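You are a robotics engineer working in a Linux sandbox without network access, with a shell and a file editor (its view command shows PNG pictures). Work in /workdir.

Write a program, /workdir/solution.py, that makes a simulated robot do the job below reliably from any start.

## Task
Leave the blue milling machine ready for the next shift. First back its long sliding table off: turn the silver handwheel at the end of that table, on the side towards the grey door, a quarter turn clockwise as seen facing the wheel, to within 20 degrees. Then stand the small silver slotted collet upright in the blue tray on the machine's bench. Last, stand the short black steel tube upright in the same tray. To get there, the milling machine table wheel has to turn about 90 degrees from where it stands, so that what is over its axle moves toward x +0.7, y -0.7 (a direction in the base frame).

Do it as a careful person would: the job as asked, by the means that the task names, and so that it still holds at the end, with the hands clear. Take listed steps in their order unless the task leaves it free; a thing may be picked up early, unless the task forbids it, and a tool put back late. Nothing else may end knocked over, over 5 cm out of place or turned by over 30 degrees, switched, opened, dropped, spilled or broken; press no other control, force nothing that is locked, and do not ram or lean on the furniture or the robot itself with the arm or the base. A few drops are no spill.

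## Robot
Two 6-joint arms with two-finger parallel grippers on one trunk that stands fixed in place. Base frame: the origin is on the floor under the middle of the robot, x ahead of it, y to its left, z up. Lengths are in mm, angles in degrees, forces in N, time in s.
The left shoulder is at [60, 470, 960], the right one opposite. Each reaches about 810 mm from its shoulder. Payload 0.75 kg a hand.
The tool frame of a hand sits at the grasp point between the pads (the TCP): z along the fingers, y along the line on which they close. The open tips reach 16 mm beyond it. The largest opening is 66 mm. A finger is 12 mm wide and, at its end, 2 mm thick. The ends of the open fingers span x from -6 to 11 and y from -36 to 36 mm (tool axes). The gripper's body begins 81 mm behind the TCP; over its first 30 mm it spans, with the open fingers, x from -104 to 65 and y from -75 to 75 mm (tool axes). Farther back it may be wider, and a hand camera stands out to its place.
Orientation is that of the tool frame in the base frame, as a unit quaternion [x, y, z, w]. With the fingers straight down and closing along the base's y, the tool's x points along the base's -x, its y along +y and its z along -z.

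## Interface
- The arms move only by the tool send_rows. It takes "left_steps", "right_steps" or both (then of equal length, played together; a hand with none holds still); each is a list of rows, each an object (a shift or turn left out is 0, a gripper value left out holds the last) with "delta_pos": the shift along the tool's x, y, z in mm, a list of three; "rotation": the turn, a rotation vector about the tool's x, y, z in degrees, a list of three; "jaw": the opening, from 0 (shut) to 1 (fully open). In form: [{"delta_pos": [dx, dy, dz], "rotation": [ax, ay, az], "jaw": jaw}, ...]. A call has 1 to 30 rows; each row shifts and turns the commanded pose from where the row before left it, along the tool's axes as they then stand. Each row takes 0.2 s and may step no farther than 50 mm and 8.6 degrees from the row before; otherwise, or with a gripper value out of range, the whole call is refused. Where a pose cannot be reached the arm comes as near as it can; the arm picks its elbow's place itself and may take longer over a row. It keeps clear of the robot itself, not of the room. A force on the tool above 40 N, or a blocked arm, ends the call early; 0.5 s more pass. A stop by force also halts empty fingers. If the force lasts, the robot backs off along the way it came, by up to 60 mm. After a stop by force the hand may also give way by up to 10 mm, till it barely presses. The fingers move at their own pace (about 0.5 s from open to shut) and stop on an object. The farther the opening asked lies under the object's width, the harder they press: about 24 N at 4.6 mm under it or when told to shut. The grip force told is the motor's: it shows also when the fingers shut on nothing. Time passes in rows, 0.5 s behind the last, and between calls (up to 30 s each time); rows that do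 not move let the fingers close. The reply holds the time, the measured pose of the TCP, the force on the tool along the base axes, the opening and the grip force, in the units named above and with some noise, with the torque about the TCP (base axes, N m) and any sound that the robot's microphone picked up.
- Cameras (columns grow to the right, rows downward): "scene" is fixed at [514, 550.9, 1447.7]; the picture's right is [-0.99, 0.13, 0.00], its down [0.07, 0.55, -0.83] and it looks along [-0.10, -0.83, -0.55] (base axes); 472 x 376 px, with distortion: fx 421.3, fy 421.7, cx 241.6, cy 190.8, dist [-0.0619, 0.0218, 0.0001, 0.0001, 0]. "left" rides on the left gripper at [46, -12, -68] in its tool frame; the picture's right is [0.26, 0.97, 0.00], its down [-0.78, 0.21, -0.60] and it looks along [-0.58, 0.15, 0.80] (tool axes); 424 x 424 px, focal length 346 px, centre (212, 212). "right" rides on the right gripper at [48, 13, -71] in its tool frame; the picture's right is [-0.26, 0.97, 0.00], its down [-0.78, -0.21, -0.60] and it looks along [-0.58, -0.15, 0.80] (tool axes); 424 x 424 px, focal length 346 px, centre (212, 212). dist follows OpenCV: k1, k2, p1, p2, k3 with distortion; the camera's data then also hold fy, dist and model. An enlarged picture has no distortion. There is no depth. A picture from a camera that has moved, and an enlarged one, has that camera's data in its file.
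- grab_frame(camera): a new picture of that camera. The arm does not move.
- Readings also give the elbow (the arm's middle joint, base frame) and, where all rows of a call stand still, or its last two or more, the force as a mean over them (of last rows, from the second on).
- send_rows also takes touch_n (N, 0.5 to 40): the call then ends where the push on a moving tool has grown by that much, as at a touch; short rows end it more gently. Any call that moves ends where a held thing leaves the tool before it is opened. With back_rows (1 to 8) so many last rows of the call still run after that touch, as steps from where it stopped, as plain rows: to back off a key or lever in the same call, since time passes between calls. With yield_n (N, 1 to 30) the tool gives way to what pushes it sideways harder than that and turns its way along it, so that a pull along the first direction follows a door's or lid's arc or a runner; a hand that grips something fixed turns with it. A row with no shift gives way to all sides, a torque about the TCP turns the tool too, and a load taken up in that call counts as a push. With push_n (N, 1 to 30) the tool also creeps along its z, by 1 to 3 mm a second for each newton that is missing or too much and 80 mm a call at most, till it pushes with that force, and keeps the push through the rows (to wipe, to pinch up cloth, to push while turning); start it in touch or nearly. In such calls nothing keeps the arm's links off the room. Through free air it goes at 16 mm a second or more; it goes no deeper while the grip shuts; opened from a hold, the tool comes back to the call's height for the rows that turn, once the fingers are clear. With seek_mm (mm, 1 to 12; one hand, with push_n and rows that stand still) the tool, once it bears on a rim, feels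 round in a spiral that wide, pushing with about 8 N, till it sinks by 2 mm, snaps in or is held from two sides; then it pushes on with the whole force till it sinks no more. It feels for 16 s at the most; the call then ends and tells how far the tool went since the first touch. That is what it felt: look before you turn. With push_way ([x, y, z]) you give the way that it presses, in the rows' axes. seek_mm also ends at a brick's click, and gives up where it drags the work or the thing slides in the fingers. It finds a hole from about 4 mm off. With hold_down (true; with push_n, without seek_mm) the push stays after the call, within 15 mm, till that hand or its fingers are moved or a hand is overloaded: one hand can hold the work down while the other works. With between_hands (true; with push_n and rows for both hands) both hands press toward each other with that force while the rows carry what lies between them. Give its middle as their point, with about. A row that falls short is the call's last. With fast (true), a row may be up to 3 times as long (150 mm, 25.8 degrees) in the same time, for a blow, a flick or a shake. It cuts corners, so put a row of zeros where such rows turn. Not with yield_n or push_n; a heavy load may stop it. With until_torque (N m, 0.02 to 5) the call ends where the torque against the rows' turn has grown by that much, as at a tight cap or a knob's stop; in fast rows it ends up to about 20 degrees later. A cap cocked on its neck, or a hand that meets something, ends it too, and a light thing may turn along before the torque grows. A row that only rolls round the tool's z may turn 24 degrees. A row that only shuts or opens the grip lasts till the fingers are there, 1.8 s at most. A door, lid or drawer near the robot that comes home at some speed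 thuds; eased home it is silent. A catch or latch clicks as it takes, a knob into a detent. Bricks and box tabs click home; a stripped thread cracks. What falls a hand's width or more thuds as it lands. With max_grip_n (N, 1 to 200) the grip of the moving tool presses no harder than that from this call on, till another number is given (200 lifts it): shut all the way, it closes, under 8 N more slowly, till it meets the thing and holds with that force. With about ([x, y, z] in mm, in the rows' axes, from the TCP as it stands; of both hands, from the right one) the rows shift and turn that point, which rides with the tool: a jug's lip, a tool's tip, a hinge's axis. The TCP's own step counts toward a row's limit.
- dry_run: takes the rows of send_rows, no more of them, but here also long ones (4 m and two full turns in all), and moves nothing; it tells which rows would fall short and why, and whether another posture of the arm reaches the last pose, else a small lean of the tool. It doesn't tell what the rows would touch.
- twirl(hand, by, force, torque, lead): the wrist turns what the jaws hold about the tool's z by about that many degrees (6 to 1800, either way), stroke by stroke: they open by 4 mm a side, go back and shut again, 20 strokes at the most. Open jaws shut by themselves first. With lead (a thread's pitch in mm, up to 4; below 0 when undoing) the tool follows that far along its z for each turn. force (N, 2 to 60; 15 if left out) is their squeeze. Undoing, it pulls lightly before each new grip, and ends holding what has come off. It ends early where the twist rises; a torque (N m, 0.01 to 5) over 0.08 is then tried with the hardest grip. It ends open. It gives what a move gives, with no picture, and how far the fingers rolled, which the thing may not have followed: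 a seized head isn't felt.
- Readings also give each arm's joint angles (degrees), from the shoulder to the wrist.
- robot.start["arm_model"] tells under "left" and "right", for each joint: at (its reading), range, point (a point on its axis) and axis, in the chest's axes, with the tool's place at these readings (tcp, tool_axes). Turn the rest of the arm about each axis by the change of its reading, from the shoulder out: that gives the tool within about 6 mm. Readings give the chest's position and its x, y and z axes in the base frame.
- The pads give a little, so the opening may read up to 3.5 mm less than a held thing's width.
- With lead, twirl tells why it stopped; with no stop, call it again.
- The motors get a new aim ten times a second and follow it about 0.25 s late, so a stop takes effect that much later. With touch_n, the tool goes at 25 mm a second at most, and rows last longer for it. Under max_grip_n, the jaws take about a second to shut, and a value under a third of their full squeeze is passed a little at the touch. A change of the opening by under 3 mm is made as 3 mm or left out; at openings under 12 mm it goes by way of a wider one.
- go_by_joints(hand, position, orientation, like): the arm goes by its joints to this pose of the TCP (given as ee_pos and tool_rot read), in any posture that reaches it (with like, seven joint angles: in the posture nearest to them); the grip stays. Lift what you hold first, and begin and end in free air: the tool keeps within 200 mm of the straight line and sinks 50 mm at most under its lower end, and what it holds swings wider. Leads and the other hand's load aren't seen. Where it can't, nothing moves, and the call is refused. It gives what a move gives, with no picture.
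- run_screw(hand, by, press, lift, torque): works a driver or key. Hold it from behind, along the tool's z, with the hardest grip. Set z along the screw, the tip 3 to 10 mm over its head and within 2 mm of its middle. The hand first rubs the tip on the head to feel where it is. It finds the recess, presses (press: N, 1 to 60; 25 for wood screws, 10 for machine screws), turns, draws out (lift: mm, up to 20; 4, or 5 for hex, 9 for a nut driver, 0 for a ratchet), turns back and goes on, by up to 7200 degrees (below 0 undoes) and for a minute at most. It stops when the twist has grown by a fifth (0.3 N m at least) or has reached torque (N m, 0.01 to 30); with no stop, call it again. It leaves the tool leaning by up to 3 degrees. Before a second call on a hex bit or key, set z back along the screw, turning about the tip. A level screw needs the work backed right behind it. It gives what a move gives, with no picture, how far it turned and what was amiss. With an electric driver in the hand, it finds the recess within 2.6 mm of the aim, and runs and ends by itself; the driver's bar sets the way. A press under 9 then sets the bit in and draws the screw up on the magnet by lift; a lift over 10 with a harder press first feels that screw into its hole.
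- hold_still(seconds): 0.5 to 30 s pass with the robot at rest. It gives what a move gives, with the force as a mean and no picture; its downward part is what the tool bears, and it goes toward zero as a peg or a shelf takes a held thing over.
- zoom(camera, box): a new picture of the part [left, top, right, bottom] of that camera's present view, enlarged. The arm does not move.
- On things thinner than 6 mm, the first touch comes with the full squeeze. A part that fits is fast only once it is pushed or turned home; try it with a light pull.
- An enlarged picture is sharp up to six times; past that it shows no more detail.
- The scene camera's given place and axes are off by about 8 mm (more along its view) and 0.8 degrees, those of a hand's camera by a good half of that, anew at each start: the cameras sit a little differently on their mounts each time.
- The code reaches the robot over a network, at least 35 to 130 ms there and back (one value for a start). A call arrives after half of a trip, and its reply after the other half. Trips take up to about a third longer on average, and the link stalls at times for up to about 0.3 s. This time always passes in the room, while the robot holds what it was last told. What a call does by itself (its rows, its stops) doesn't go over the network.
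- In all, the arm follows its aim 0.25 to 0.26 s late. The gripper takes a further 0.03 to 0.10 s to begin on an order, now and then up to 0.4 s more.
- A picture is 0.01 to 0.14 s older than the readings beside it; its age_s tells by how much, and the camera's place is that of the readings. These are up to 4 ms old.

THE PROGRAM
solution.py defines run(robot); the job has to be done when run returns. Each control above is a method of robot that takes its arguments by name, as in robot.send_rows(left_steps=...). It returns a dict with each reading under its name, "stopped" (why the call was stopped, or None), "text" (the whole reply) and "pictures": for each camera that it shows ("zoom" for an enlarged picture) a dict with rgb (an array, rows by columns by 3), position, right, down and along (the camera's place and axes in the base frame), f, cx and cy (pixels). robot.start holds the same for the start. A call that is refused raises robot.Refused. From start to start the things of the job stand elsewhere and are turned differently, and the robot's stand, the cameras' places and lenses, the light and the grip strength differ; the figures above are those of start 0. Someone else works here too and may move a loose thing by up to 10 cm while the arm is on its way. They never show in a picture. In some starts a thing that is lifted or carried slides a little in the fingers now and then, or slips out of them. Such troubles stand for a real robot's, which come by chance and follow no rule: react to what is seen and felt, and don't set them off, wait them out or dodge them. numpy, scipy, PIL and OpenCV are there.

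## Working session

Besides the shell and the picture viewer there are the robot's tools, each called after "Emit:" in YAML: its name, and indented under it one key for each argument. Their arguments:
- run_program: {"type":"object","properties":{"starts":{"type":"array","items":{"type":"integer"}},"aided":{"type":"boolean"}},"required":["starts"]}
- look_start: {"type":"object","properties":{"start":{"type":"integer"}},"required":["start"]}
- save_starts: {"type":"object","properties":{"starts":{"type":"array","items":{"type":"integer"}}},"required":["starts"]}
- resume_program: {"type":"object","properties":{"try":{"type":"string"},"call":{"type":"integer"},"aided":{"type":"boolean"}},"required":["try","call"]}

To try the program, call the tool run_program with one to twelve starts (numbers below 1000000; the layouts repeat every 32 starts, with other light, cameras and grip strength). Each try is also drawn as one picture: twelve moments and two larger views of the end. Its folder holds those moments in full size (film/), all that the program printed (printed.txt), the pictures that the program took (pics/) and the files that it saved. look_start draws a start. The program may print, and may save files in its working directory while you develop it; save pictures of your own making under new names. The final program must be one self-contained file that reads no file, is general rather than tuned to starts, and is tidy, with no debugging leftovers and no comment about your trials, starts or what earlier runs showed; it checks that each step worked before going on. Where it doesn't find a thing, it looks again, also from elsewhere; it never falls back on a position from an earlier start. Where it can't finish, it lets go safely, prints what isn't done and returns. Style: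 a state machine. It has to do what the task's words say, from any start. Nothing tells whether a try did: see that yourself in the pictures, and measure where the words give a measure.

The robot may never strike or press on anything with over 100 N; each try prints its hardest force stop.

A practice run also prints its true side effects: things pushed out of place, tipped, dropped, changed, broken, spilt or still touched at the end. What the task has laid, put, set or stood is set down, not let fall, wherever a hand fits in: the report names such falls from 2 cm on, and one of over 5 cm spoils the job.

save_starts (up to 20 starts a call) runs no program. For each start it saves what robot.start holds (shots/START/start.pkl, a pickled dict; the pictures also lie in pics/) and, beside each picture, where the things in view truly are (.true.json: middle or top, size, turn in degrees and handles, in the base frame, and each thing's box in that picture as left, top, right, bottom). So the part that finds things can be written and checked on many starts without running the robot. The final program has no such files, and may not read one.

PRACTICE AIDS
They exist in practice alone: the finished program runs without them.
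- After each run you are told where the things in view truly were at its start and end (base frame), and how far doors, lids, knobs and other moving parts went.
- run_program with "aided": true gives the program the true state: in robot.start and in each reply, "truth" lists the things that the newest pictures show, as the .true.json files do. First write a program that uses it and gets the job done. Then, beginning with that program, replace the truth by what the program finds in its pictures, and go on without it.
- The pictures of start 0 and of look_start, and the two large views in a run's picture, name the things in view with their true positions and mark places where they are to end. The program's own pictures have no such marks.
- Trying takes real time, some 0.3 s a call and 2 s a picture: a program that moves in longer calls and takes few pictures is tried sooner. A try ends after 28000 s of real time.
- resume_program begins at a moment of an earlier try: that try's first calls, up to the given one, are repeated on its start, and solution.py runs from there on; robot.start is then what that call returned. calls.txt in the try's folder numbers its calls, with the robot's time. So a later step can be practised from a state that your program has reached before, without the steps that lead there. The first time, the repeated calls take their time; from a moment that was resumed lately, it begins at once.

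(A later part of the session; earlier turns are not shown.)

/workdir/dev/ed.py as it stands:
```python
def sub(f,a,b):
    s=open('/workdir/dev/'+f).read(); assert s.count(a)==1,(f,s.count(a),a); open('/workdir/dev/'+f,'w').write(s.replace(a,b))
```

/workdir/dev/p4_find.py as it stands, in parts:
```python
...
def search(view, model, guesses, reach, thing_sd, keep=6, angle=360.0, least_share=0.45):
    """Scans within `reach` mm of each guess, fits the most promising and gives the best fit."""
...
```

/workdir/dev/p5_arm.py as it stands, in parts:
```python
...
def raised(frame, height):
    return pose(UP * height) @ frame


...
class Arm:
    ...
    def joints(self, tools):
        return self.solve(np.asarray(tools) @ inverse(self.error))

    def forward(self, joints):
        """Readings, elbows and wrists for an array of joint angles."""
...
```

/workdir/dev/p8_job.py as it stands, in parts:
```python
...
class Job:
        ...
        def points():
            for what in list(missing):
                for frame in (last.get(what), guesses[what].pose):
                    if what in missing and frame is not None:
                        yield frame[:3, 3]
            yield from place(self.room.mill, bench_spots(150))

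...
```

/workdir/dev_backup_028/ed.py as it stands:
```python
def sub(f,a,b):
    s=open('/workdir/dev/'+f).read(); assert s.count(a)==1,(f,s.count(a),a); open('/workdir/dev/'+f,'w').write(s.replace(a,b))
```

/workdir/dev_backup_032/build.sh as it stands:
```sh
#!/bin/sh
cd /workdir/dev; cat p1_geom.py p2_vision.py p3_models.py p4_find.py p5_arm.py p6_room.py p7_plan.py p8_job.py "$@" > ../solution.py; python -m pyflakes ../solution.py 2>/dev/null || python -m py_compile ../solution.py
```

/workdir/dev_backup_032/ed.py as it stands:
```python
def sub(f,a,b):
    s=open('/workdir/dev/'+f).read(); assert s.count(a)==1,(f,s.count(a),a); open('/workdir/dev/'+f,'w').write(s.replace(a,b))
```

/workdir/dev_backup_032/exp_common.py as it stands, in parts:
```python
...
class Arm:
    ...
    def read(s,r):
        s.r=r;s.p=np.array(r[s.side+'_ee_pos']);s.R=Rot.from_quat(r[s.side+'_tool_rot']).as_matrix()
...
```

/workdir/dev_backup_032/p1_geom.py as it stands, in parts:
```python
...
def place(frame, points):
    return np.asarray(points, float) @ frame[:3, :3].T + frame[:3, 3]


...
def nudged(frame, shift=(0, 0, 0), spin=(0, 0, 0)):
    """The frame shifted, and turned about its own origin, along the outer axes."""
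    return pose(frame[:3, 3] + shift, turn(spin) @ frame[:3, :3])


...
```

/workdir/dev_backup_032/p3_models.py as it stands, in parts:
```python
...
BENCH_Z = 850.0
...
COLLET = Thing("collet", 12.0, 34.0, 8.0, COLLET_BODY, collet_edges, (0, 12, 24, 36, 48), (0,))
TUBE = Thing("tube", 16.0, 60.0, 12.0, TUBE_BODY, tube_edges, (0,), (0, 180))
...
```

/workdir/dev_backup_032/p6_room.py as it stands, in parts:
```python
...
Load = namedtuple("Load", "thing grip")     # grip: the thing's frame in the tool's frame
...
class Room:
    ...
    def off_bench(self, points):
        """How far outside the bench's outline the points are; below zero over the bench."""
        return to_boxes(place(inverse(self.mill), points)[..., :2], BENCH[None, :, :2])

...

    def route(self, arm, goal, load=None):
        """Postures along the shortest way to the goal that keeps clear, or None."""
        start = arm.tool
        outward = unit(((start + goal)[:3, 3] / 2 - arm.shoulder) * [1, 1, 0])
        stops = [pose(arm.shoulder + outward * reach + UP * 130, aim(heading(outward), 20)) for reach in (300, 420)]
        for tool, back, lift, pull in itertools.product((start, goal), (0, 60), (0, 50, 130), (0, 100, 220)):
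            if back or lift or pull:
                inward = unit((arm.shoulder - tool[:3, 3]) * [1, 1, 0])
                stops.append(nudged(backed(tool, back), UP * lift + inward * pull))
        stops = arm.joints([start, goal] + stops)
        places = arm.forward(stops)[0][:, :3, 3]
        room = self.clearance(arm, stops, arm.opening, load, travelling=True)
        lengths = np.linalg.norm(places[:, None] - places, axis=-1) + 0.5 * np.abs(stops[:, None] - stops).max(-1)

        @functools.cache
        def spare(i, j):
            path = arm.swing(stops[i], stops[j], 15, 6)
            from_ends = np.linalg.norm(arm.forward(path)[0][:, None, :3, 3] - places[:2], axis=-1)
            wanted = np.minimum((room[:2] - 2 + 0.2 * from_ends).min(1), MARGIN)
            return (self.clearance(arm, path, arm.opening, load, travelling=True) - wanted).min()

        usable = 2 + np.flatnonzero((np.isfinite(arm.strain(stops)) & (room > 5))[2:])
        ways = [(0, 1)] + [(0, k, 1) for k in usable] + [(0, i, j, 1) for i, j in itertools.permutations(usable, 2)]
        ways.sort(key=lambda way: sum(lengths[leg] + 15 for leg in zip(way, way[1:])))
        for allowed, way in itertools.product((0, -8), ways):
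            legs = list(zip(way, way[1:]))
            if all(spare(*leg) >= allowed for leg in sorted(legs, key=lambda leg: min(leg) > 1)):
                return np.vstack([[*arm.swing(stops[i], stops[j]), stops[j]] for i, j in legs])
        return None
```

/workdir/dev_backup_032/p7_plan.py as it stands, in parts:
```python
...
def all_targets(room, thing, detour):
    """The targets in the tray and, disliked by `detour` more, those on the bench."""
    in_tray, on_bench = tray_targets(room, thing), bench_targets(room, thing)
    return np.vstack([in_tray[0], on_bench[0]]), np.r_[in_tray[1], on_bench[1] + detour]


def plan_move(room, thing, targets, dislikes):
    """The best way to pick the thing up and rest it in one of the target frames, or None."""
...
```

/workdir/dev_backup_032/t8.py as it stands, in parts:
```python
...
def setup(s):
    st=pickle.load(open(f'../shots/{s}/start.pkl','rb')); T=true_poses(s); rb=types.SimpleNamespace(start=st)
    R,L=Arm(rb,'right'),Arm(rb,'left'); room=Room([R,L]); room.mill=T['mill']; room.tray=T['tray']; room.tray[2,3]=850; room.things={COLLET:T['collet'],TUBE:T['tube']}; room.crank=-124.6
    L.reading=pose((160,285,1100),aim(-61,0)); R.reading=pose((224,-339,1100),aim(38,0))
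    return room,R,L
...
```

View /workdir/runs/034_start224/film.png

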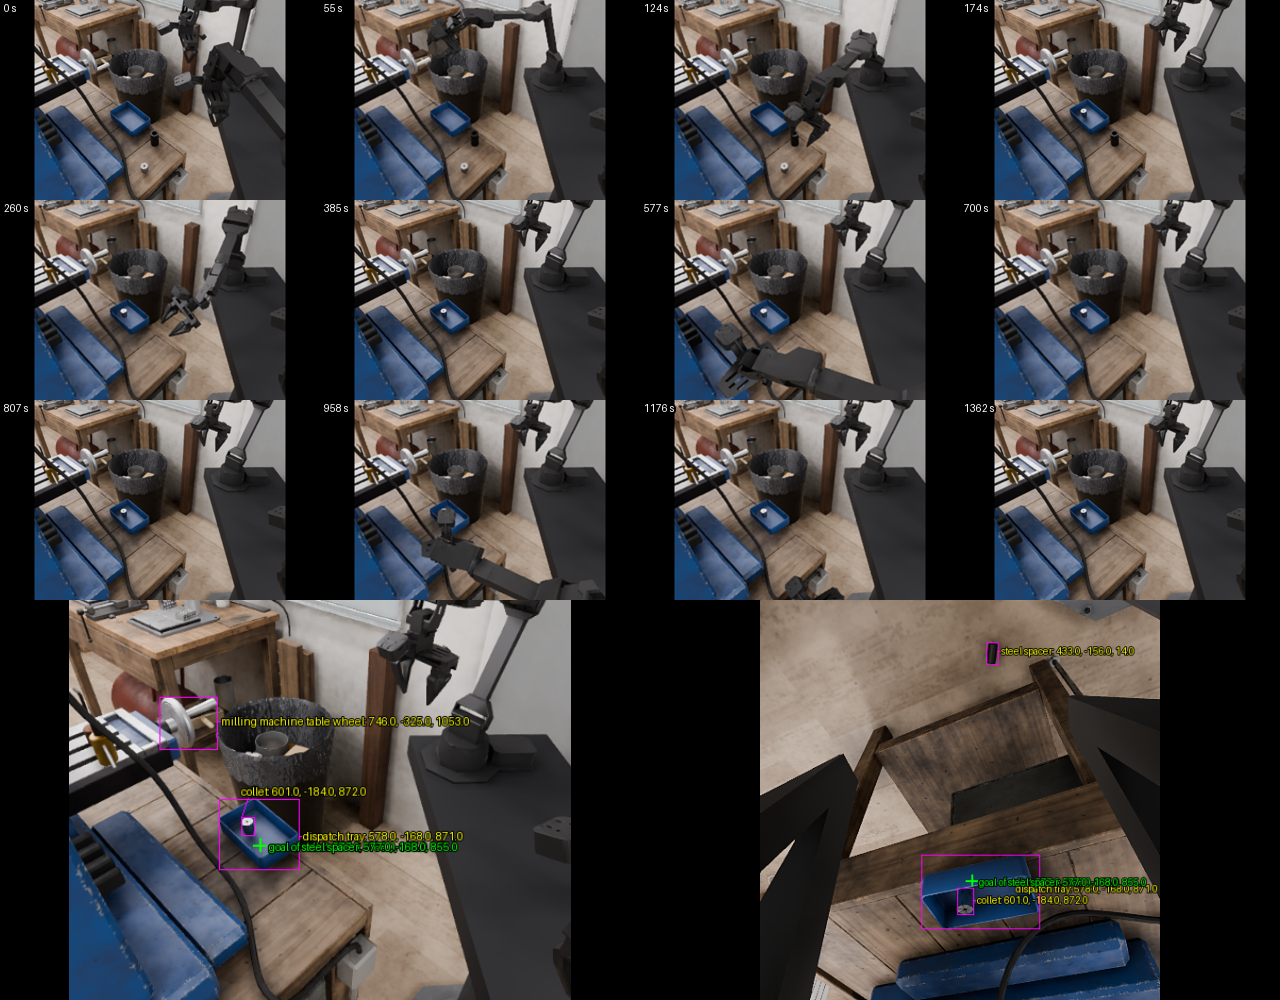

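```bash
cd /workdir/runs; cat > /workdir/tools/carry.py <<'EOF'
import re,sys,glob,os
import numpy as np
for d in sorted(sum((glob.glob(a) for a in sys.argv[1:]),[])):
    if not os.path.exists(d+'/log.txt'): continue
    L=open(d+'/log.txt').read().split('\n'); st='';out=[]
    for l in L:
        if re.match('[A-Z_]+ cpu',l): st=l.split()[0]
        if l.startswith('      t') and st=='CARRY': out.append('c%s'%l.split()[3])
        if 'held thing left' in l:
            z=re.search(r'at \[([^\]]*)\]',l).group(1).split()[2]
            out.append('SLIP(%s,z%s%s)'%(st,z,',thud' if 'thud' in l else ''))
    print(d,' '.join(out))
EOF
python /workdir/tools/carry.py '022*' '023*' '033*' '034*'
```

```text
022_start100 c19 c23
022_start101 c19 c25
022_start102 c24 SLIP(GRASP,z937.2) c30
022_start103 c20 c29
022_start104 c22 c20
022_start105 c16 SLIP(GRASP,z938.3) c22
022_start106 c17 c22
022_start107 c17 c17
022_start96 c17 c18 c18 c18 c16 c15 c19
022_start97 c20 c12
022_start98 c26 SLIP(GRASP,z940.5) c30 c6
022_start99 SLIP(GRASP,z922.2) c23 c26
023_start108 c17 c19
023_start109 c19 c17
023_start110 c17 c18
023_start111 c15 c27
023_start112 c26 c20
023_start113 c17 c27
023_start114 c21 c27
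023_start115 c18 c27 c4
023_start116 c24 c26
023_start117 c13 c19
023_start118 c25 c18
023_start98 c27 c15
033_start127 c16 c19
033_start137 c17 SLIP(GRASP,z939.2) c25
033_start155 c19 c4 c17
033_start20 c23 c4 c14 c9 c24
033_start29 c22 c19 c7
034_start215 c19 c17
034_start216 c21 SLIP(CARRY,z947.1) c30 c7 c17
034_start217 c19 c21
034_start218 c14 SLIP(GRASP,z941.7) c20
034_start219 c22 c18
034_start220 SLIP(GRASP,z922.4) c30 c3 c19 c27 c6
034_start221 c24 c19
034_start222 c30 c1 c30 c14
034_start223 c16 SLIP(GRASP,z940.3) c18
034_start224 c17 c17 c15 c12 c11 c15 SLIP(CARRY,z974.7,thud)
034_start225 c18 c15
034_start226 c26 c24
```

```bash
cd /workdir/dev; cat t8.py | head -40; cat t20.py | head -50
```

```text
import os; os.environ['OMP_NUM_THREADS']=os.environ['OPENBLAS_NUM_THREADS']='1'
from dbg import *
import time,types
globals().update(load('p1_geom','p2_vision','p3_models','p4_find','p5_arm','p6_room','p7_plan')); cv2.setNumThreads(1)
np.set_printoptions(precision=0)
def setup(s):
    st=pickle.load(open(f'../shots/{s}/start.pkl','rb')); T=true_poses(s); rb=types.SimpleNamespace(start=st)
    R,L=Arm(rb,'right'),Arm(rb,'left'); room=Room([R,L]); room.mill=T['mill']; room.tray=T['tray']; room.tray[2,3]=850; room.things={COLLET:T['collet'],TUBE:T['tube']}; room.crank=-124.6
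    L.reading=pose((160,285,1100),aim(-61,0)); R.reading=pose((224,-339,1100),aim(38,0))
    return room,R,L
def one(s):
    room,R,L=setup(s); t0=time.time(); out='%d'%s
    if 'w' in sys.argv[1]:
      for k in range(2):
        arm,hold=plan_stroke(room,room.crank-45); g=pose(crank_point(room,room.crank))@hold; q=crank_paths(room,arm,arm.joints(g),np.linspace(room.crank,room.crank-45,4))[:,0]
        out+=' %s %s %s cl%.0f t%.1f'%(arm.side[0],q[0],q[-1],room.clearance(arm,q,66,leave_out=['crank']).min(),time.time()-t0); room.crank-=45
    room.crank=-214.6
    if 't' in sys.argv[1]:
      for th in (COLLET,TUBE):
        t0=time.time(); p=plan_move(room,th,*all_targets(room,th,50))
        if p is None: out+='\n    %s NONE'%th.name; continue
        a=p.arm; ld=Load(th,p.grip); end=p.place@p.grip
        out+='\n    %s %.1f %s lean %.0f/%.0f pick %s cl%.0f place %s cl%.0f at %s t%.1f'%(th.name,p.cost,a.side[0],angle_between(-p.pick[:3,2],UP),np.linalg.norm(p.grip[:3,3]),a.joints(p.pick)[0,2:],room.clearance(a,a.joints(p.pick),approach_opening(th,room.things[th]),leave_out=[th])[0],a.joints(p.place)[0,2:],room.clearance(a,a.joints(p.place),release_opening(th),ld)[0],place(inverse(room.tray),end[:3,3])[:2],time.time()-t0)
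        room.things[th]=end
    return out
if __name__=='__main__':
    import multiprocessing as mp
    with mp.get_context('fork').Pool(2) as p:
        for o in p.imap(one,[int(a) for a in sys.argv[2:]] or range(32)): print(o,flush=True)
# Monte-Carlo of planning for lying things
from t8 import *
def case(a):
    s,k=a; rng=np.random.default_rng(s*10+k); room,R,L=setup(s); room.crank=-214.6
    th=(COLLET,TUBE)[k%2]; where=('bench','tray')[k//2%2]
    if th is TUBE:
        p=plan_move(room,COLLET,*tray_targets(room,COLLET)); room.things[COLLET]=p.place@p.grip
    for _ in range(500):
        if where=='bench': foot=np.r_[room.things[th][:2,3]+rng.normal(0,25,2),BENCH_Z]
        else: foot=place(room.tray,[rng.uniform(-60,60),rng.uniform(-35,35),TRAY_FLOOR])
        f=lying(th,foot,rng.uniform(0,360)); core=place(f,np.linspace(-th.height/2,th.height/2,5)[:,None]*UP)
        m=place(inverse(room.mill),core)
        if (room.distance(core,[th])[1:-1]>th.radius).all() and room.distance(core,[th]).min()>2 and room.in_tray(foot)==(where=='tray') and (m[:,:2]>BENCH[0,:2]).all(): break
    room.things[th]=f; out='%2d %-6s %-5s'%(s,th.name,where); t0=time.time(); ok=False
    for hop in range(3):
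        p,direct=plan_job(room,th)
        if p is None: out+=' NONE'; break
        end=p.place@p.grip; a=p.arm
        out+=' | %.0f %s lean%.0f pitch%.0f roll%.0f cl%.0f->%s'%(p.cost,a.side[0],angle_between(-p.grip[:3,2],UP),angle_between(-p.pick[:3,2],UP),abs(90-angle_between(p.pick[:3,1],UP)),room.clearance(a,a.joints(p.pick),approach_opening(th,room.things[th]),leave_out=[th])[0],('TRAY' if end[2,2]>0 else 'FLIPPED') if direct else 'lie' if on_its_side(end) else 'stand')
        room.things[th]=end
        if direct: ok=True; break
    return ok,th.name,where,out+' t%.0f'%(time.time()-t0)
def plan_job(room,th):
    p=plan_move(room,th,*all_targets(room,th,8 if on_its_side(room.things[th]) else 50))
    return p,p is not None and room.in_tray((p.place@p.grip)[:3,3])
if __name__=='__main__':
    import multiprocessing as mp, collections
    C=collections.Counter()
    with mp.get_context('fork').Pool(2) as p:
        for ok,n,w,o in p.imap(case,[(s,k) for s in range(0,32) for k in (0,1)]): print(o,flush=True); C[n,w,ok]+=1
    print(sorted(C.items()))
```

```bash
cd /workdir/dev; cat > t25.py <<'EOF'
# carry heights and distances from the bench's edge
from t8 import *
def one(s):
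    room,R,L=setup(s); room.crank=-214.6; out=[]
    for th in (COLLET,TUBE):
        p=plan_move(room,th,*all_targets(room,th,50)); a=p.arm; ld=Load(th,p.grip); keep=a.reading
        a.reading=raised(p.pick,40); a.opening=2*th.radius; t0=time.time()
        path=room.route(a,raised(p.place,55),ld)
        if path is None: out.append((s,th.name,np.nan,np.nan,np.nan,0,0,0)); continue
        fr=a.forward(path)[0]@p.grip; foot=fr[:,2,3]-th.height/2-BENCH_Z; edge=-room.off_bench(fr[:,:3,3])
        out.append((s,th.name,foot.max(),foot.mean(),edge.min(),min(edge[0],edge[-1]),len(path),time.time()-t0))
        room.things[th]=p.place@p.grip; a.reading=keep; a.opening=66
    return out
if __name__=='__main__':
    import multiprocessing as mp
    A=[]
    with mp.get_context('fork').Pool(2) as p:
        for o in p.imap(one,range(32)):
            A+=[x[2:] for x in o]
            print(o[0][0],' | '.join('%s max %3.0f mean %3.0f edge %3.0f (ends %3.0f) n%d %.1fs'%x[1:] for x in o),flush=True)
    np.set_printoptions(precision=1); print(np.nanmean(A,0))
EOF
python t25.py
```

```text
0 collet max 110 mean  79 edge  60 (ends  60) n16 0.0s | tube max  92 mean  75 edge  20 (ends  31) n14 0.0s
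1 collet max  90 mean  72 edge  56 (ends  57) n17 0.0s | tube max  90 mean  73 edge  69 (ends  69) n11 0.0s
2 collet max 155 mean  97 edge  28 (ends  67) n24 0.1s | tube max  90 mean  71 edge  41 (ends  95) n23 0.0s
3 collet max 110 mean  81 edge  17 (ends  41) n16 0.0s | tube max 105 mean  86 edge  47 (ends  47) n23 0.1s
4 collet max 110 mean  81 edge  34 (ends  34) n18 0.0s | tube max 109 mean  78 edge  64 (ends 101) n19 0.0s
5 collet max  90 mean  74 edge  49 (ends  50) n18 0.0s | tube max 111 mean  94 edge  19 (ends  20) n24 0.1s
6 collet max  94 mean  78 edge  37 (ends  37) n19 0.0s | tube max 109 mean  79 edge  41 (ends  41) n15 0.0s
7 collet max 110 mean  90 edge  17 (ends  17) n19 0.0s | tube max 110 mean  94 edge  72 (ends  72) n28 0.0s
8 collet max 109 mean  80 edge  10 (ends  47) n21 0.0s | tube max 110 mean  74 edge  97 (ends  97) n18 0.0s
9 collet max 114 mean  78 edge  49 (ends  56) n19 0.0s | tube max 110 mean  79 edge  21 (ends  73) n20 0.0s
10 collet max 110 mean  78 edge  62 (ends  62) n15 0.0s | tube max 111 mean  79 edge  35 (ends  35) n21 0.0s
11 collet max  90 mean  77 edge  40 (ends  41) n16 0.0s | tube max 111 mean  80 edge  82 (ends  95) n16 0.0s
12 collet max  90 mean  77 edge  47 (ends  47) n16 0.0s | tube max 116 mean  81 edge  39 (ends  39) n18 0.0s
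13 collet max 109 mean  77 edge  41 (ends  41) n17 0.0s | tube max 109 mean  79 edge  80 (ends  80) n16 0.0s
14 collet max  90 mean  74 edge  74 (ends  75) n16 0.0s | tube max 105 mean  76 edge  59 (ends  59) n17 0.0s
15 collet max 110 mean  79 edge  56 (ends  56) n14 0.0s | tube max 109 mean  87 edge  40 (ends  40) n26 0.1s
16 collet max 109 mean  91 edge  31 (ends  32) n25 0.1s | tube max 105 mean  71 edge  81 (ends 104) n16 0.0s
17 collet max 109 mean  82 edge  46 (ends  48) n15 0.0s | tube max 109 mean  86 edge   4 (ends  22) n27 0.1s
18 collet max 114 mean  80 edge  35 (ends  35) n20 0.0s | tube max 102 mean  85 edge -29 (ends   4) n31 0.2s
19 collet max 109 mean  78 edge  55 (ends  55) n17 0.0s | tube max 102 mean  81 edge   8 (ends  29) n22 0.1s
20 collet max 109 mean  89 edge  65 (ends  65) n23 0.1s | tube max 109 mean  83 edge  92 (ends 120) n24 0.1s
21 collet max  90 mean  73 edge  68 (ends  68) n12 0.0s | tube max 110 mean  78 edge  49 (ends  49) n17 0.0s
22 collet max 152 mean 100 edge  35 (ends  35) n24 0.1s | tube max  90 mean  74 edge  83 (ends  89) n18 0.0s
23 collet max 111 mean  79 edge  36 (ends  36) n17 0.0s | tube max 109 mean  78 edge  83 (ends  96) n16 0.0s
24 collet max  92 mean  80 edge  23 (ends  24) n19 0.0s | tube max 109 mean  78 edge  81 (ends  92) n16 0.0s
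25 collet max 109 mean  79 edge  51 (ends  51) n19 0.0s | tube max 111 mean  79 edge  30 (ends  49) n20 0.0s
26 collet max  90 mean  74 edge  57 (ends  57) n13 0.0s | tube max 111 mean  79 edge  80 (ends  95) n17 0.0s
27 collet max 109 mean  91 edge  29 (ends  29) n22 0.1s | tube max 105 mean  85 edge  73 (ends  90) n15 0.0s
28 collet max 114 mean  79 edge  19 (ends  30) n19 0.0s | tube max 102 mean  74 edge  48 (ends  48) n23 0.0s
29 collet max 110 mean  80 edge  15 (ends  66) n23 0.1s | tube max 111 mean  89 edge  88 (ends 118) n17 0.0s
30 collet max 148 mean  97 edge  43 (ends  45) n22 0.1s | tube max 144 mean  86 edge  34 (ends  40) n38 0.2s
31 collet max 109 mean  77 edge  68 (ends  68) n15 0.0s | tube max 110 mean  81 edge  12 (ends  50) n17 0.0s
[108.1  80.9  46.8  56.5  19.2   0. ]
```

```bash
cd /workdir/dev; python - <<'EOF'
from ed import sub
sub('p6_room.py','''    def route(self, arm, goal, load=None):
        """Postures along the shortest way to the goal that keeps clear, or None."""
''','''    def hazard(self, points):
        """How bad it would be to lose a load at each of the points: the worse the higher and the nearer the edge."""
        return ((points[..., 2] - BENCH_Z) / 100) ** 2 + np.maximum(self.off_bench(points) / 40 + 1.5, 0) ** 2

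    def route(self, arm, goal, load=None):
        """Postures along the shortest way to the goal that keeps clear, or None; a load stays low over the bench."""
''')
sub('p6_room.py','''        stops = arm.joints([start, goal] + stops)
''','''        for share, lift, inward in itertools.product((0.1, 0.5, 0.9) if load else (), (15, 30), (0, 45)):
            between = arm.forward([1 - share, share] @ arm.joints([start, goal]))[0][0] @ arm.error
            stops.append(nudged(between, self.mill[:3, :3] @ [0, inward, lift]))
        stops = arm.joints([start, goal] + stops)
''')
sub('p6_room.py','''np.abs(stops[:, None] - stops).max(-1)
''','''np.abs(stops[:, None] - stops).max(-1)
        if load:
            along = arm.forward(np.linspace(stops[:, None], stops, 5))[0][:, :3, 3]
            lengths *= self.hazard(along).reshape(5, *lengths.shape).mean(0)
''')
EOF
python t25.py
```

```text
0 collet max  73 mean  62 edge  60 (ends  60) n16 0.1s | tube max  79 mean  66 edge  31 (ends  31) n14 0.1s
1 collet max  62 mean  57 edge  61 (ends  61) n14 0.0s | tube max  80 mean  67 edge  69 (ends  69) n10 0.0s
2 collet max 105 mean  84 edge  28 (ends  70) n27 0.2s | tube max 110 mean  71 edge  77 (ends  95) n22 0.2s
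3 collet max  76 mean  65 edge  49 (ends  49) n16 0.1s | tube max 105 mean  85 edge  47 (ends  48) n23 0.2s
4 collet max  77 mean  66 edge  39 (ends  39) n17 0.1s | tube max 109 mean  78 edge  64 (ends 101) n19 0.1s
5 collet max  79 mean  66 edge  56 (ends  56) n15 0.1s | tube max 111 mean  94 edge  19 (ends  20) n24 0.2s
6 collet max  79 mean  73 edge  37 (ends  37) n20 0.1s | tube max  81 mean  66 edge  41 (ends  41) n13 0.1s
7 collet max  88 mean  74 edge  23 (ends  23) n18 0.1s | tube max  86 mean  67 edge  72 (ends  72) n24 0.1s
8 collet max  74 mean  70 edge  39 (ends  39) n20 0.1s | tube max  84 mean  66 edge  96 (ends  96) n17 0.1s
9 collet max  87 mean  66 edge  56 (ends  56) n16 0.1s | tube max 110 mean  79 edge  21 (ends  73) n20 0.1s
10 collet max  73 mean  62 edge  62 (ends  62) n14 0.0s | tube max 111 mean  80 edge  31 (ends  31) n22 0.1s
11 collet max  73 mean  64 edge  46 (ends  46) n15 0.1s | tube max 111 mean  77 edge  82 (ends  95) n18 0.1s
12 collet max  74 mean  65 edge  47 (ends  47) n16 0.1s | tube max  75 mean  71 edge  32 (ends  32) n17 0.1s
13 collet max  87 mean  66 edge  41 (ends  41) n15 0.1s | tube max  80 mean  69 edge  80 (ends  80) n16 0.1s
14 collet max  80 mean  66 edge  77 (ends  77) n14 0.1s | tube max 105 mean  72 edge  59 (ends  59) n18 0.1s
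15 collet max  80 mean  66 edge  56 (ends  56) n12 0.1s | tube max  90 mean  76 edge  40 (ends  40) n23 0.2s
16 collet max  87 mean  75 edge  42 (ends  42) n23 0.1s | tube max  84 mean  67 edge 104 (ends 104) n16 0.1s
17 collet max  75 mean  64 edge  55 (ends  55) n14 0.0s | tube max 109 mean  86 edge   4 (ends  22) n27 0.1s
18 collet max  74 mean  64 edge  34 (ends  34) n19 0.1s | tube max 102 mean  82 edge -23 (ends  -0) n31 0.2s
19 collet max  73 mean  62 edge  55 (ends  55) n16 0.0s | tube max 102 mean  71 edge  45 (ends  45) n21 0.2s
20 collet max  90 mean  79 edge  65 (ends  65) n20 0.1s | tube max 109 mean  69 edge  92 (ends 126) n22 0.1s
21 collet max  66 mean  59 edge  68 (ends  68) n9 0.0s | tube max  80 mean  68 edge  46 (ends  46) n17 0.1s
22 collet max 110 mean  83 edge  32 (ends  32) n27 0.1s | tube max  90 mean  74 edge  83 (ends  89) n18 0.1s
23 collet max  74 mean  64 edge  37 (ends  37) n17 0.1s | tube max 109 mean  78 edge  83 (ends  96) n16 0.1s
24 collet max  82 mean  74 edge  33 (ends  33) n19 0.1s | tube max 109 mean  78 edge  81 (ends  92) n16 0.1s
25 collet max  73 mean  64 edge  51 (ends  51) n18 0.1s | tube max  92 mean  81 edge  49 (ends  49) n21 0.2s
26 collet max  73 mean  63 edge  57 (ends  57) n11 0.0s | tube max 111 mean  75 edge  80 (ends  93) n19 0.1s
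27 collet max 111 mean  86 edge  35 (ends  42) n19 0.1s | tube max  86 mean  72 edge  91 (ends  91) n12 0.1s
28 collet max  72 mean  63 edge  30 (ends  30) n19 0.1s | tube max 102 mean  74 edge  48 (ends  48) n23 0.1s
29 collet max 110 mean  80 edge  15 (ends  66) n23 0.2s | tube max 111 mean  79 edge  88 (ends 118) n14 0.1s
30 collet max  98 mean  73 edge  47 (ends  47) n21 0.1s | tube max 144 mean  86 edge  34 (ends  40) n38 0.3s
31 collet max  87 mean  66 edge  68 (ends  68) n13 0.1s | tube max  76 mean  68 edge  51 (ends  51) n16 0.1s
[90.1 71.6 51.8 57.7 18.4  0.1]
```

```bash
cd /workdir/runs; for s in 217 218 223; do echo == $s; grep -v '^      t' 034_start$s/log.txt | sed -n '1,/^SURVEY/p' | grep -i 'wheel \|SETBACK\|TURN_CR' | cut -c1-130; done; echo; echo == 224; awk '/^      t/{t=$2} t>128 && t<166' 034_start224/log.txt | cut -c1-210 | head -48
```

```text
== 217
READ_WHEEL cpu 9 err [0. 0. 0.] [0. 0. 0.]
    #2 wheel 0.65/0.98 angle -126.5 moved [0.8 3.5 0. ] hand [-0.1 -0.4 -5.6] [-0.8  2.6 -1.7]
    #3 wheel 0.66/0.82 angle -124.7 moved [ 2.3 -3.   0. ] hand [-0.5  0.6  0.1] [-0.7 -0.2  2.1]
    #4 wheel 0.67/0.81 angle -125.2 moved [-0.  -0.1  0. ] hand [0.  0.1 0.7] [-0.1 -0.2 -0. ]
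TURN_CRANK cpu 12 err [ 4.1 -0.7  1.9] [0.7 0.8 0.4]
READ_WHEEL cpu 13 err [ 4.1 -0.7  1.9] [0.7 0.8 0.4]
    #5 wheel 0.69/0.99 angle 167.1 moved [-1.5  2.6  0. ] hand [ 0.2 -0.3 -2.9] [-0.3  0.8 -0.4]
  SETBACK the crank is not where it was
READ_WHEEL cpu 15 err [ 6.7 -1.   3.2] [0.8 1.6 1. ]
    #6 wheel 0.70/0.99 angle 166.9 moved [-1.7 -0.1  0. ] hand [0.2 0.  1.1] [-0.1 -0.9 -0.6]
    #7 wheel 0.71/1.00 angle 166.6 moved [ 3.6 -3.2  0. ] hand [-0.7  0.7 -0.7] [-0.7  0.8  0.3]
    #8 wheel 0.73/0.97 angle 166.6 moved [-0.1 -0.   0. ] hand [0.2 0.  0.6] [0.  0.1 0.1]
TURN_CRANK cpu 18 err [ 5.  -0.8  2.5] [0.6 0.9 0.4]
READ_WHEEL cpu 18 err [ 5.  -0.8  2.5] [0.6 0.9 0.4]
    #9 wheel 0.67/0.98 angle 145.8 moved [-3.4  3.5  0. ] hand [ 0.4 -0.4  0.2] [-0.3  0.  -1. ]
== 218
READ_WHEEL cpu 9 err [0. 0. 0.] [0. 0. 0.]
    #2 wheel 0.70/1.00 angle -124.6 moved [-1.   4.2  0. ] hand [ 0.1 -0.5  7.4] [ 2.1 -3.3 -1.9]
    #3 wheel 0.65/0.85 angle -122.2 moved [-1.1  1.4  0. ] hand [ 0.2 -0.3 -0.9] [ 0.4 -0.5 -3.2]
    #4 wheel 0.63/0.81 angle -124.5 moved [-0.3  0.1  0. ] hand [ 0.8 -0.1  2. ] [-0.4 -0.2 -0.5]
TURN_CRANK cpu 12 err [-5.7 -1.8 -4. ] [ 3.5 -0.4  1.2]
READ_WHEEL cpu 12 err [-5.7 -1.8 -4. ] [ 3.5 -0.4  1.2]
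    #5 wheel 0.63/1.00 angle 173.1 moved [ 1.  -2.1  0. ] hand [-0.1  0.3  2.7] [ 1.7 -1.1  1.2]
  SETBACK the crank is not where it was
READ_WHEEL cpu 14 err [-8.  -1.4 -5.2] [ 2.4 -2.4  0.8]
    #6 wheel 0.67/1.00 angle 173.2 moved [ 2.4 -3.1  0. ] hand [-0.3  0.4 -0.3] [1.  0.6 1.1]
    #7 wheel 0.70/1.00 angle 173.9 moved [-2.6  4.   0. ] hand [ 0.5 -0.8  0.2] [-0.5 -0.1 -1.5]
    #8 wheel 0.66/0.95 angle 173.6 moved [-0.1  0.3  0. ] hand [ 0.3 -0.8  0.2] [-0.  -0.1 -0. ]
TURN_CRANK cpu 18 err [-6.1 -1.8 -4.6] [ 1.1 -1.1  1.3]
READ_WHEEL cpu 18 err [-6.1 -1.8 -4.6] [ 1.1 -1.1  1.3]
    #9 wheel 0.67/1.00 angle 143.9 moved [ 1.7 -4.9  0. ] hand [-0.2  0.6  1.9] [ 0.8 -1.1  0.5]
== 223
READ_WHEEL cpu 8 err [0. 0. 0.] [0. 0. 0.]
    #2 wheel 0.66/1.00 angle -126.9 moved [ 7.9 -6.3  0. ] hand [-1.   0.8 -3.2] [-2.1  1.5 -0.8]
    #3 wheel 0.67/0.76 angle -127.2 moved [ 1.6 -5.8  0. ] hand [-0.3  1.2  5.4] [-0.8 -1.3  2.3]
    #4 wheel 0.63/0.81 angle -126.3 moved [0.3 0.4 0. ] hand [-0.7 -0.9  0.3] [0.4 0.2 0.1]
TURN_CRANK cpu 11 err [ 1.6 -2.8 -2.3] [ 1.3  0.8 -1.3]
READ_WHEEL cpu 12 err [ 1.6 -2.8 -2.3] [ 1.3  0.8 -1.3]
    #5 wheel 0.65/0.98 angle 169.8 moved [-0.3 -0.2  0. ] hand [ 0.   0.  -2.7] [-0.5  1.  -0.1]
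  SETBACK the crank is not where it was
READ_WHEEL cpu 13 err [ 4.  -2.9 -1. ] [ 1.2  1.8 -0.9]
    #6 wheel 0.68/0.98 angle 170.1 moved [-1.2 -0.3  0. ] hand [0.2 0.  2. ] [ 0.4 -1.3 -0.4]
    #7 wheel 0.66/1.00 angle 170.8 moved [ 1.2 -1.4  0. ] hand [-0.2  0.3  0.3] [-0.2 -0.1  0.6]
    #8 wheel 0.70/0.97 angle 170.8 moved [0.1 0.  0. ] hand [-0.3 -0.1 -0.3] [-0.1 -0.2 -0.2]
TURN_CRANK cpu 16 err [ 2.1 -2.7 -2.5] [ 2.   0.4 -1.5]
READ_WHEEL cpu 16 err [ 2.1 -2.7 -2.5] [ 2.   0.4 -1.5]
    #9 wheel 0.69/0.98 angle 142.9 moved [-1.7  1.2  0. ] hand [ 0.2 -0.1 -1.3] [ 0.1  0.2 -0. ]

== 224
      t 129.8 r 5 at [484.5  61.  907.1] q [52. 29. 36. -1. 46. 13.] lead [-0.3  0.2  0.5  0.5 -0.7 -0.5] F [-21. -26.  -4.] 46.1 0.0  
    #18 track collet_edges 0.82/1.00 at [497.5  74.  867. ] moved [0.2 0.1 0. ] [0.  0.  0.2] hand [-0.8 -0.6  0.4] [ 0.1 -0.1 -0. ]
      t 131.9 r 5 at [496.9  73.9 880.5] q [52. 22. 27. -1. 47. 12.] lead [-0.3 -0.2 -0.2  0.5 -0.2 -0.5] F [-24. -28.  -1.] 46.1 0.0  
    #19 track collet_edges 0.76/1.00 at [497.7  74.  867. ] moved [0.2 0.1 0. ] [ 0.  0. -0.] hand [-0.7 -0.3  0.5] [ 0.1 -0.2  0. ]
      t 133.9 r 3 at [497.1  74.1 881.2] q [52. 21. 25. -1. 48. 12.] lead [-0.2  0.6  1.4  0.  -1.3 -0.2] F [-23. -27.   0.] 21.9 32.9  
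      t 135.9 r 7 at [496.9  74.9 922.7] q [52. 20. 15. -0. 58. 12.] lead [-0.2  1.   1.6  0.3 -1.3 -0.6] F [-21. -27.  -5.] 21.9 32.8  
CARRY cpu 28 err [11.4 -4.9  1.8] [ 2.6  2.2 -7.6]
    #20 track collet_edges 0.82/0.75 at [497.7  75.9 908.8] moved [ 0.1 -0.1  0. ] [-0.6 -1.1  1.1] hand [ 0.  0. -0.] [0. 0. 0.]
      t 137.9 r 17 at [509.7  56.3 917.7] q [49. 22. 19.  2. 57.  9.] lead [-19.5  29.   49.8  17.6 -20.2 -29.4] F [-23. -26.  -6.] 21.9 33.2  ['stopped in row 3 (right hand): the force on the tool passed its l
      t 139.0 r 17 at [513.4  45.  903. ] q [48. 22. 22.  3. 56.  7.] lead [-18.5  28.6  46.8  16.6 -19.6 -27.4] F [-23. -26.  -6.] 21.9 32.8  ['stopped in row 3 (right hand): the force on the tool passed its l
      t 140.1 r 15 at [507.2  42.1 891.4] q [49. 23. 25.  2. 55.  7.] lead [-18.7  29.5  43.4  16.8 -18.4 -27.7] F [-25. -27.  -4.] 21.9 33.2  ['stopped in row 3 (right hand): the force on the tool passed its l
      t 143.1 r 12 at [ 555.5 -144.9  936. ] q [ 30.  50.  68.  20.  37. -21.] lead [-0.   2.3  0.3 -0.6  0.   0.5] F [22. 13. -1.] 21.8 33.2  
SET_DOWN cpu 29 err [11.4 -4.9  1.8] [ 2.6  2.2 -7.6]
    #21 track tray_edges 0.56/0.89 at [ 571.4 -176.5  851. ] moved [ 3.5 -9.3  1. ] [ 0.   0.  -1.4] hand [0. 0. 0.] [0. 0. 0.]
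  SETBACK the tray is not where it was
RECOVER cpu 29 err [11.4 -4.9  1.8] [ 2.6  2.2 -7.6]
SURVEY cpu 29 err [11.4 -4.9  1.8] [ 2.6  2.2 -7.6]
    #22 search tray_edges 0.63/0.88 (array([ 572.5, -179.9,  850. ]), array([ 0., -0.,  1.]))
CARRY cpu 32 err [11.4 -4.9  1.8] [ 2.6  2.2 -7.6]
    #23 track collet_edges 0.80/0.74 at [ 556.1 -144.   923. ] moved [-0.   0.   0.4] [ 1.  -1.8  0.9] hand [ 0.  0. -0.] [0. 0. 0.]
      t 150.1 r 11 at [ 596.8 -192.2  944.3] q [ 24.  49.  64.  17.  38. -17.] lead [-0.3 -0.2  0.3 -0.5  0.1  0.2] F [2. 2. 6.] 21.8 32.3  
SET_DOWN cpu 33 err [11.4 -4.9  1.8] [ 2.6  2.2 -7.6]
    #24 track tray_edges 0.57/0.94 at [ 572.6 -180.6  850.2] moved [ 0.  -0.7  0.2] [0.  0.  0.1] hand [0. 0. 0.] [0. 0. 0.]
    #25 track tray_edges 0.75/0.24 at [ 578.3 -180.5  850. ] moved [ 5.8 -0.5  0. ] [0. 0. 0.] hand [-1.9  0.2  0.5] [ 0.6  0.1 -0. ]
    #26 track collet_edges 0.79/0.74 at [ 596.1 -190.9  930.9] moved [0.1 0.1 0.3] [ 0.7 -1.9  1.1] hand [ 0.  0. -0.] [0. 0. 0.]
      t 152.8 r 5 at [ 602.6 -195.7  913.7] q [ 24.  44.  62.  17.  40. -18.] lead [-0.1 -0.1 -0.5 -1.1  0.2  0.8] F [-22.  -9.  -2.] 21.8 32.5  
    #27 track tray_edges none
    #28 track collet_edges 0.82/0.73 at [ 603.4 -194.9  900.1] moved [0.1 0.1 0. ] [ 0.2 -0.2  0. ] hand [ 0.  0. -0.] [0. 0. 0.]
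    #29 track collet_edges 0.54/0.95 at [ 611.8 -189.1  899.7] moved [ 8.5  5.8 -0.4] [-0.7  1.9  2.3] hand [-0.  0.  0.] [0. 0. 0.]
      t 155.2 r 4 at [ 602.  -194.5  891.5] q [ 24.  45.  67.  19.  35. -20.] lead [-0.2  2.4  0.2 -1.   0.3  0.5] F [23. 12. -4.] 21.4 33.1  
    #30 track tray_edges none
    #31 track collet_edges 0.81/0.72 at [ 602.9 -193.7  879.6] moved [0.1 0.1 1.7] [ 1.2 -1.4 -0.2] hand [ 0.  0. -0.] [0. 0. 0.]
      t 157.1 r 4 at [ 602.7 -194.6  885.4] q [ 24.  44.  65.  17.  36. -18.] lead [ 0.1 -0.4 -0.7 -0.8  0.8  0.7] F [-20. -10.  -2.] 21.4 33.1  
      t 158.3 r 3 at [ 603.  -194.6  885.2] q [ 24.  43.  65.  17.  36. -18.] lead [-0.2 -0.6  0.5 -0.6 -0.1  0.3] F [-7. -2.  6.] 21.4 33.6  
      t 159.7 r 4 at [ 604.9 -194.   884.9] q [ 24.  43.  65.  17.  36. -19.] lead [-0.2 -0.8  0.7 -0.7  0.2  0.3] F [-6. -2.  7.] 21.4 33.8  
RELEASE cpu 35 err [ 4.2 -3.5  6.8] [ 2.2  1.9 -7.3]
    #32 track tray_edges none
    #33 track collet_edges 0.80/0.72 at [ 605.6 -193.3  873.2] moved [-0.2 -0.   0.1] [-0.2  0.7  0.4] hand [ 0.  0. -0.] [0. 0. 0.]
      t 161.2 r 2 at [ 604.8 -194.1  885.4] q [ 24.  43.  65.  17.  36. -19.] lead [ 0.1  1.2  0.1 -1.1 -0.2  0.6] F [-10.  -3.  -4.] 21.4 33.5  
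      t 162.7 r 3 at [ 605.2 -194.1  885.9] q [ 24.  43.  66.  18.  36. -19.] lead [ 0.2  1.1 -0.1 -1.5  0.2  1.2] F [ 6.  2. -1.] 38.6 0.1  
      t 165.1 r 9 at [ 577.7 -217.9  943.3] q [ 23.  54.  72.  17.  40. -19.] lead [ 0.   2.   0.4 -1.  -0.   0.6] F [21.  9. -0.] 38.6 0.0  
```

```bash
cd /workdir/runs; awk '/^      t/{t=$2} t>131 && t<235' 034_start220/log.txt | grep -v '^      t' | cut -c1-170 | head -90
```

```text
  SETBACK the collet has left the fingers
RECOVER cpu 29 err [2.1 2.1 4. ] [ 0.2  2.4 -5.1]
SURVEY cpu 29 err [2.1 2.1 4. ] [ 0.2  2.4 -5.1]
    #20 search tray_edges 0.66/0.90 (array([ 653. , -210.1,  849.8]), array([ 0., -0.,  1.]))
    #21 search collet_edges 0.38/1.00 (array([469.8, 110.3, 867.1]), array([-0., -0.,  1.]))
    #22 search tube_edges 0.69/1.00 (array([471.7, 102.9, 879.8]), array([-0.,  0.,  1.]))
    #23 search collet_edges 0.35/0.46 (array([474.1, 110.2, 867. ]), array([ 0., -0.,  1.]))
    #24 search collet_edges 0.72/1.00 (array([405.5,  24.7, 862.3]), array([0.3, 1. , 0.1]))
    #25 track collet_edges 0.73/1.00 at [405.5  25.  862.7] moved [0.  0.3 0.3] [15.7 56.8  4.8] hand [-0.  0. -0.] [0. 0. 0.]
    #26 track collet_edges 0.43/1.00 at [407.8  26.7 862. ] moved [ 2.4  1.9 -0.3] [-1.7 -7.7 -1.9] hand [-0.  0. -0.] [0. 0. 0.]
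PLAN cpu 35 err [2.1 2.1 4. ] [ 0.2  2.4 -5.1]
  plan 17.6 left lean 25 [[-43.6  41.5  63.3 -25.9  57.3  74.1]] [[-60.4  41.5  79.   87.6  38.1  66.1]]
APPROACH cpu 37 err [0. 0. 0.] [0. 0. 0.]
    mount left 3 [-3.6  9.   7.9]
    #27 track collet_edges 0.74/1.00 at [412.2  13.5 862.2] moved [  6.7 -11.    0. ] [-0.3  0.9  1.9] hand [-0.8  1.3 -6.9] [ 3.5  0.5 -0.8]
GRASP cpu 37 err [ 3.6 -0.9  6.1] [0.8 3.5 0.5]
    #28 track collet_edges 0.76/1.00 at [413.9  13.9 862.2] moved [1.7 0.4 0. ] [ 0.5 -0.6  0.1] hand [-0.6 -0.1 -2.1] [ 0.2  0.2 -0.1]
    #29 track collet_edges 0.75/1.00 at [413.9  13.8 862.2] moved [-0. -0.  0.] [-0.1  0.2  0.1] hand [0.  0.2 0.7] [-0.  0. -0.]
    #30 track collet_edges 0.70/1.00 at [413.9  13.8 862.2] moved [-0. -0.  0.] [ 0.  -0.3  0.2] hand [0.  0.2 1. ] [-0.1  0.  -0.1]
CARRY cpu 39 err [ 3.9 -1.5  6.3] [1.2 3.5 0.6]
    #31 track collet_edges 0.84/0.81 at [413.5  14.6 903.5] moved [-0.5  1.1  0.1] [-0.6 -0.1 -2.1] hand [-0. -0. -0.] [0. 0. 0.]
SET_DOWN cpu 39 err [ 3.9 -1.5  6.3] [1.2 3.5 0.6]
    #32 track tray_edges 0.66/0.90 at [ 661.2 -220.6  849.8] moved [-0.2  0.2 -0.2] [0. 0. 1.] hand [-0.  0.  0.] [0. 0. 0.]
    #33 track tray_edges none
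    #34 track collet_edges 0.82/0.81 at [472.9   2.6 925.4] moved [ 0.1 -0.   0.3] [-0.3 -1.1  0.4] hand [ 0. -0. -0.] [0. 0. 0.]
    #35 track collet_edges 0.59/0.79 at [472.7  -3.3 928.8] moved [-0.1 -5.9  3.7] [ 0.8  0.6 57.4] hand [-0.  0.  0.] [0. 0. 0.]
    #36 track tray_edges none
    #37 track collet_edges 0.83/0.81 at [472.2   4.5 895.3] moved [ 0.1 -0.   0.3] [-0.3 -1.1  0.3] hand [ 0. -0. -0.] [0. 0. 0.]
    #38 track collet_edges 0.71/0.72 at [472.    4.5 896.6] moved [-0.1 -0.   1.6] [ 1.3  0.4 -1.5] hand [-0.  0.  0.] [0. 0. 0.]
    #39 track tray_edges none
    #40 track collet_edges 0.78/0.81 at [472.7   5.7 873.8] moved [ 0.1 -0.   0.3] [-0.3 -1.1  0.3] hand [ 0. -0. -0.] [0. 0. 0.]
RELEASE cpu 41 err [8.8 4.7 4.7] [1.2 3.5 0.6]
    #41 track tray_edges none
    #42 track collet_edges 0.78/0.81 at [474.7   4.5 867.7] moved [-0.2  0.2  0.4] [ 0.2 -0.2  0.1] hand [ 0. -0. -0.] [0. 0. 0.]
CHECK cpu 41 err [8.8 4.7 4.7] [1.2 3.5 0.6]
    mount left 4 [-3.6  9.   7.9]
    #43 track tray_edges 0.84/1.00 at [ 662.3 -219.6  850. ] moved [0.9 1.2 0. ] [0. 0. 0.] hand [-0.5 -0.6  0.7] [ 1.3 -4.4 -0.4]
    #44 track collet_edges 0.77/1.00 at [471.5   8.7 867. ] moved [-4.3  3.1  0. ] [-0.  0. -2.] hand [ 3.4 -2.5 -2. ] [0.2 0.9 0.6]
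  SETBACK the collet does not stand in the tray
RECOVER cpu 42 err [5.1 5.4 7. ] [-2.5  3.   1.2]
SURVEY cpu 42 err [5.1 5.4 7. ] [-2.5  3.   1.2]
    #45 search tray_edges 0.66/0.90 (array([ 658. , -216.4,  849.8]), array([ 0., -0.,  1.]))
    #46 search collet_edges 0.46/1.00 (array([471.6,   6.4, 867.2]), array([0., 0., 1.]))
    #47 search tube_edges 0.68/1.00 (array([476.6,  96.5, 879.8]), array([-0.,  0.,  1.]))
    #48 search collet_edges 0.78/1.00 (array([471.6,   7. , 867.8]), array([0., 0., 1.]))
PLAN cpu 46 err [5.1 5.4 7. ] [-2.5  3.   1.2]
  plan 2.3 right lean 30 [[48.6 38.7 57.9  1.4 38.4  2.8]] [[ 28.4  38.   55.7 -21.   45.   44.7]]
APPROACH cpu 47 err [2.1 2.1 4. ] [ 0.2  2.4 -5.1]
    #49 track collet_edges 0.74/1.00 at [466.4  11.6 867. ] moved [-5.3  5.3  0. ] [0.  0.  0.2] hand [ 0.6 -0.6 -0.9] [-1.2  0.7 -0.3]
GRASP cpu 48 err [2.1 1.3 5.1] [ 1.2  3.4 -5.2]
    #50 track collet_edges 0.77/1.00 at [467.9  10.7 867. ] moved [ 1.5 -0.9  0. ] [ 0.   0.  -0.8] hand [-0.5  0.3 -0.1] [1.4 0.4 0.2]
    #51 track collet_edges 0.78/1.00 at [468.  11. 867.] moved [0.1 0.3 0. ] [ 0.  0. -0.] hand [-0.3 -1.2  0.7] [ 0.3 -0.  -0. ]
    #52 track collet_edges 0.77/1.00 at [468.   11.2 867. ] moved [0.  0.2 0. ] [ 0.   0.  -0.2] hand [-0.1 -0.8  0.2] [ 0.  -0.1  0. ]
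CARRY cpu 49 err [3.2 0.8 3.4] [-0.1  2.3 -4.6]
    #53 track collet_edges 0.84/0.76 at [466.6  10.8 903.9] moved [-0.1 -0.   0.1] [ 0.2 -0.1  0.3] hand [ 0.  0. -0.] [0. 0. 0.]
SET_DOWN cpu 49 err [3.2 0.8 3.4] [-0.1  2.3 -4.6]
    #54 track tray_edges 0.63/0.88 at [ 653.9 -211.8  849.9] moved [-0.4 -0.3 -0.1] [0.  0.  1.2] hand [-0.  0. -0.] [0. 0. 0.]
    #55 track tray_edges 0.73/0.24 at [ 654.3 -208.9  850. ] moved [-0.   2.6  0. ] [0. 0. 0.] hand [ 0.  -0.8  0.6] [-0.9 -0.8 -0.3]
    #56 track collet_edges 0.75/0.70 at [ 626.8 -210.4  933.2] moved [-0.   0.2  4. ] [ 0.2 -4.   0.7] hand [ 0. -0. -0.] [0. 0. 0.]
```

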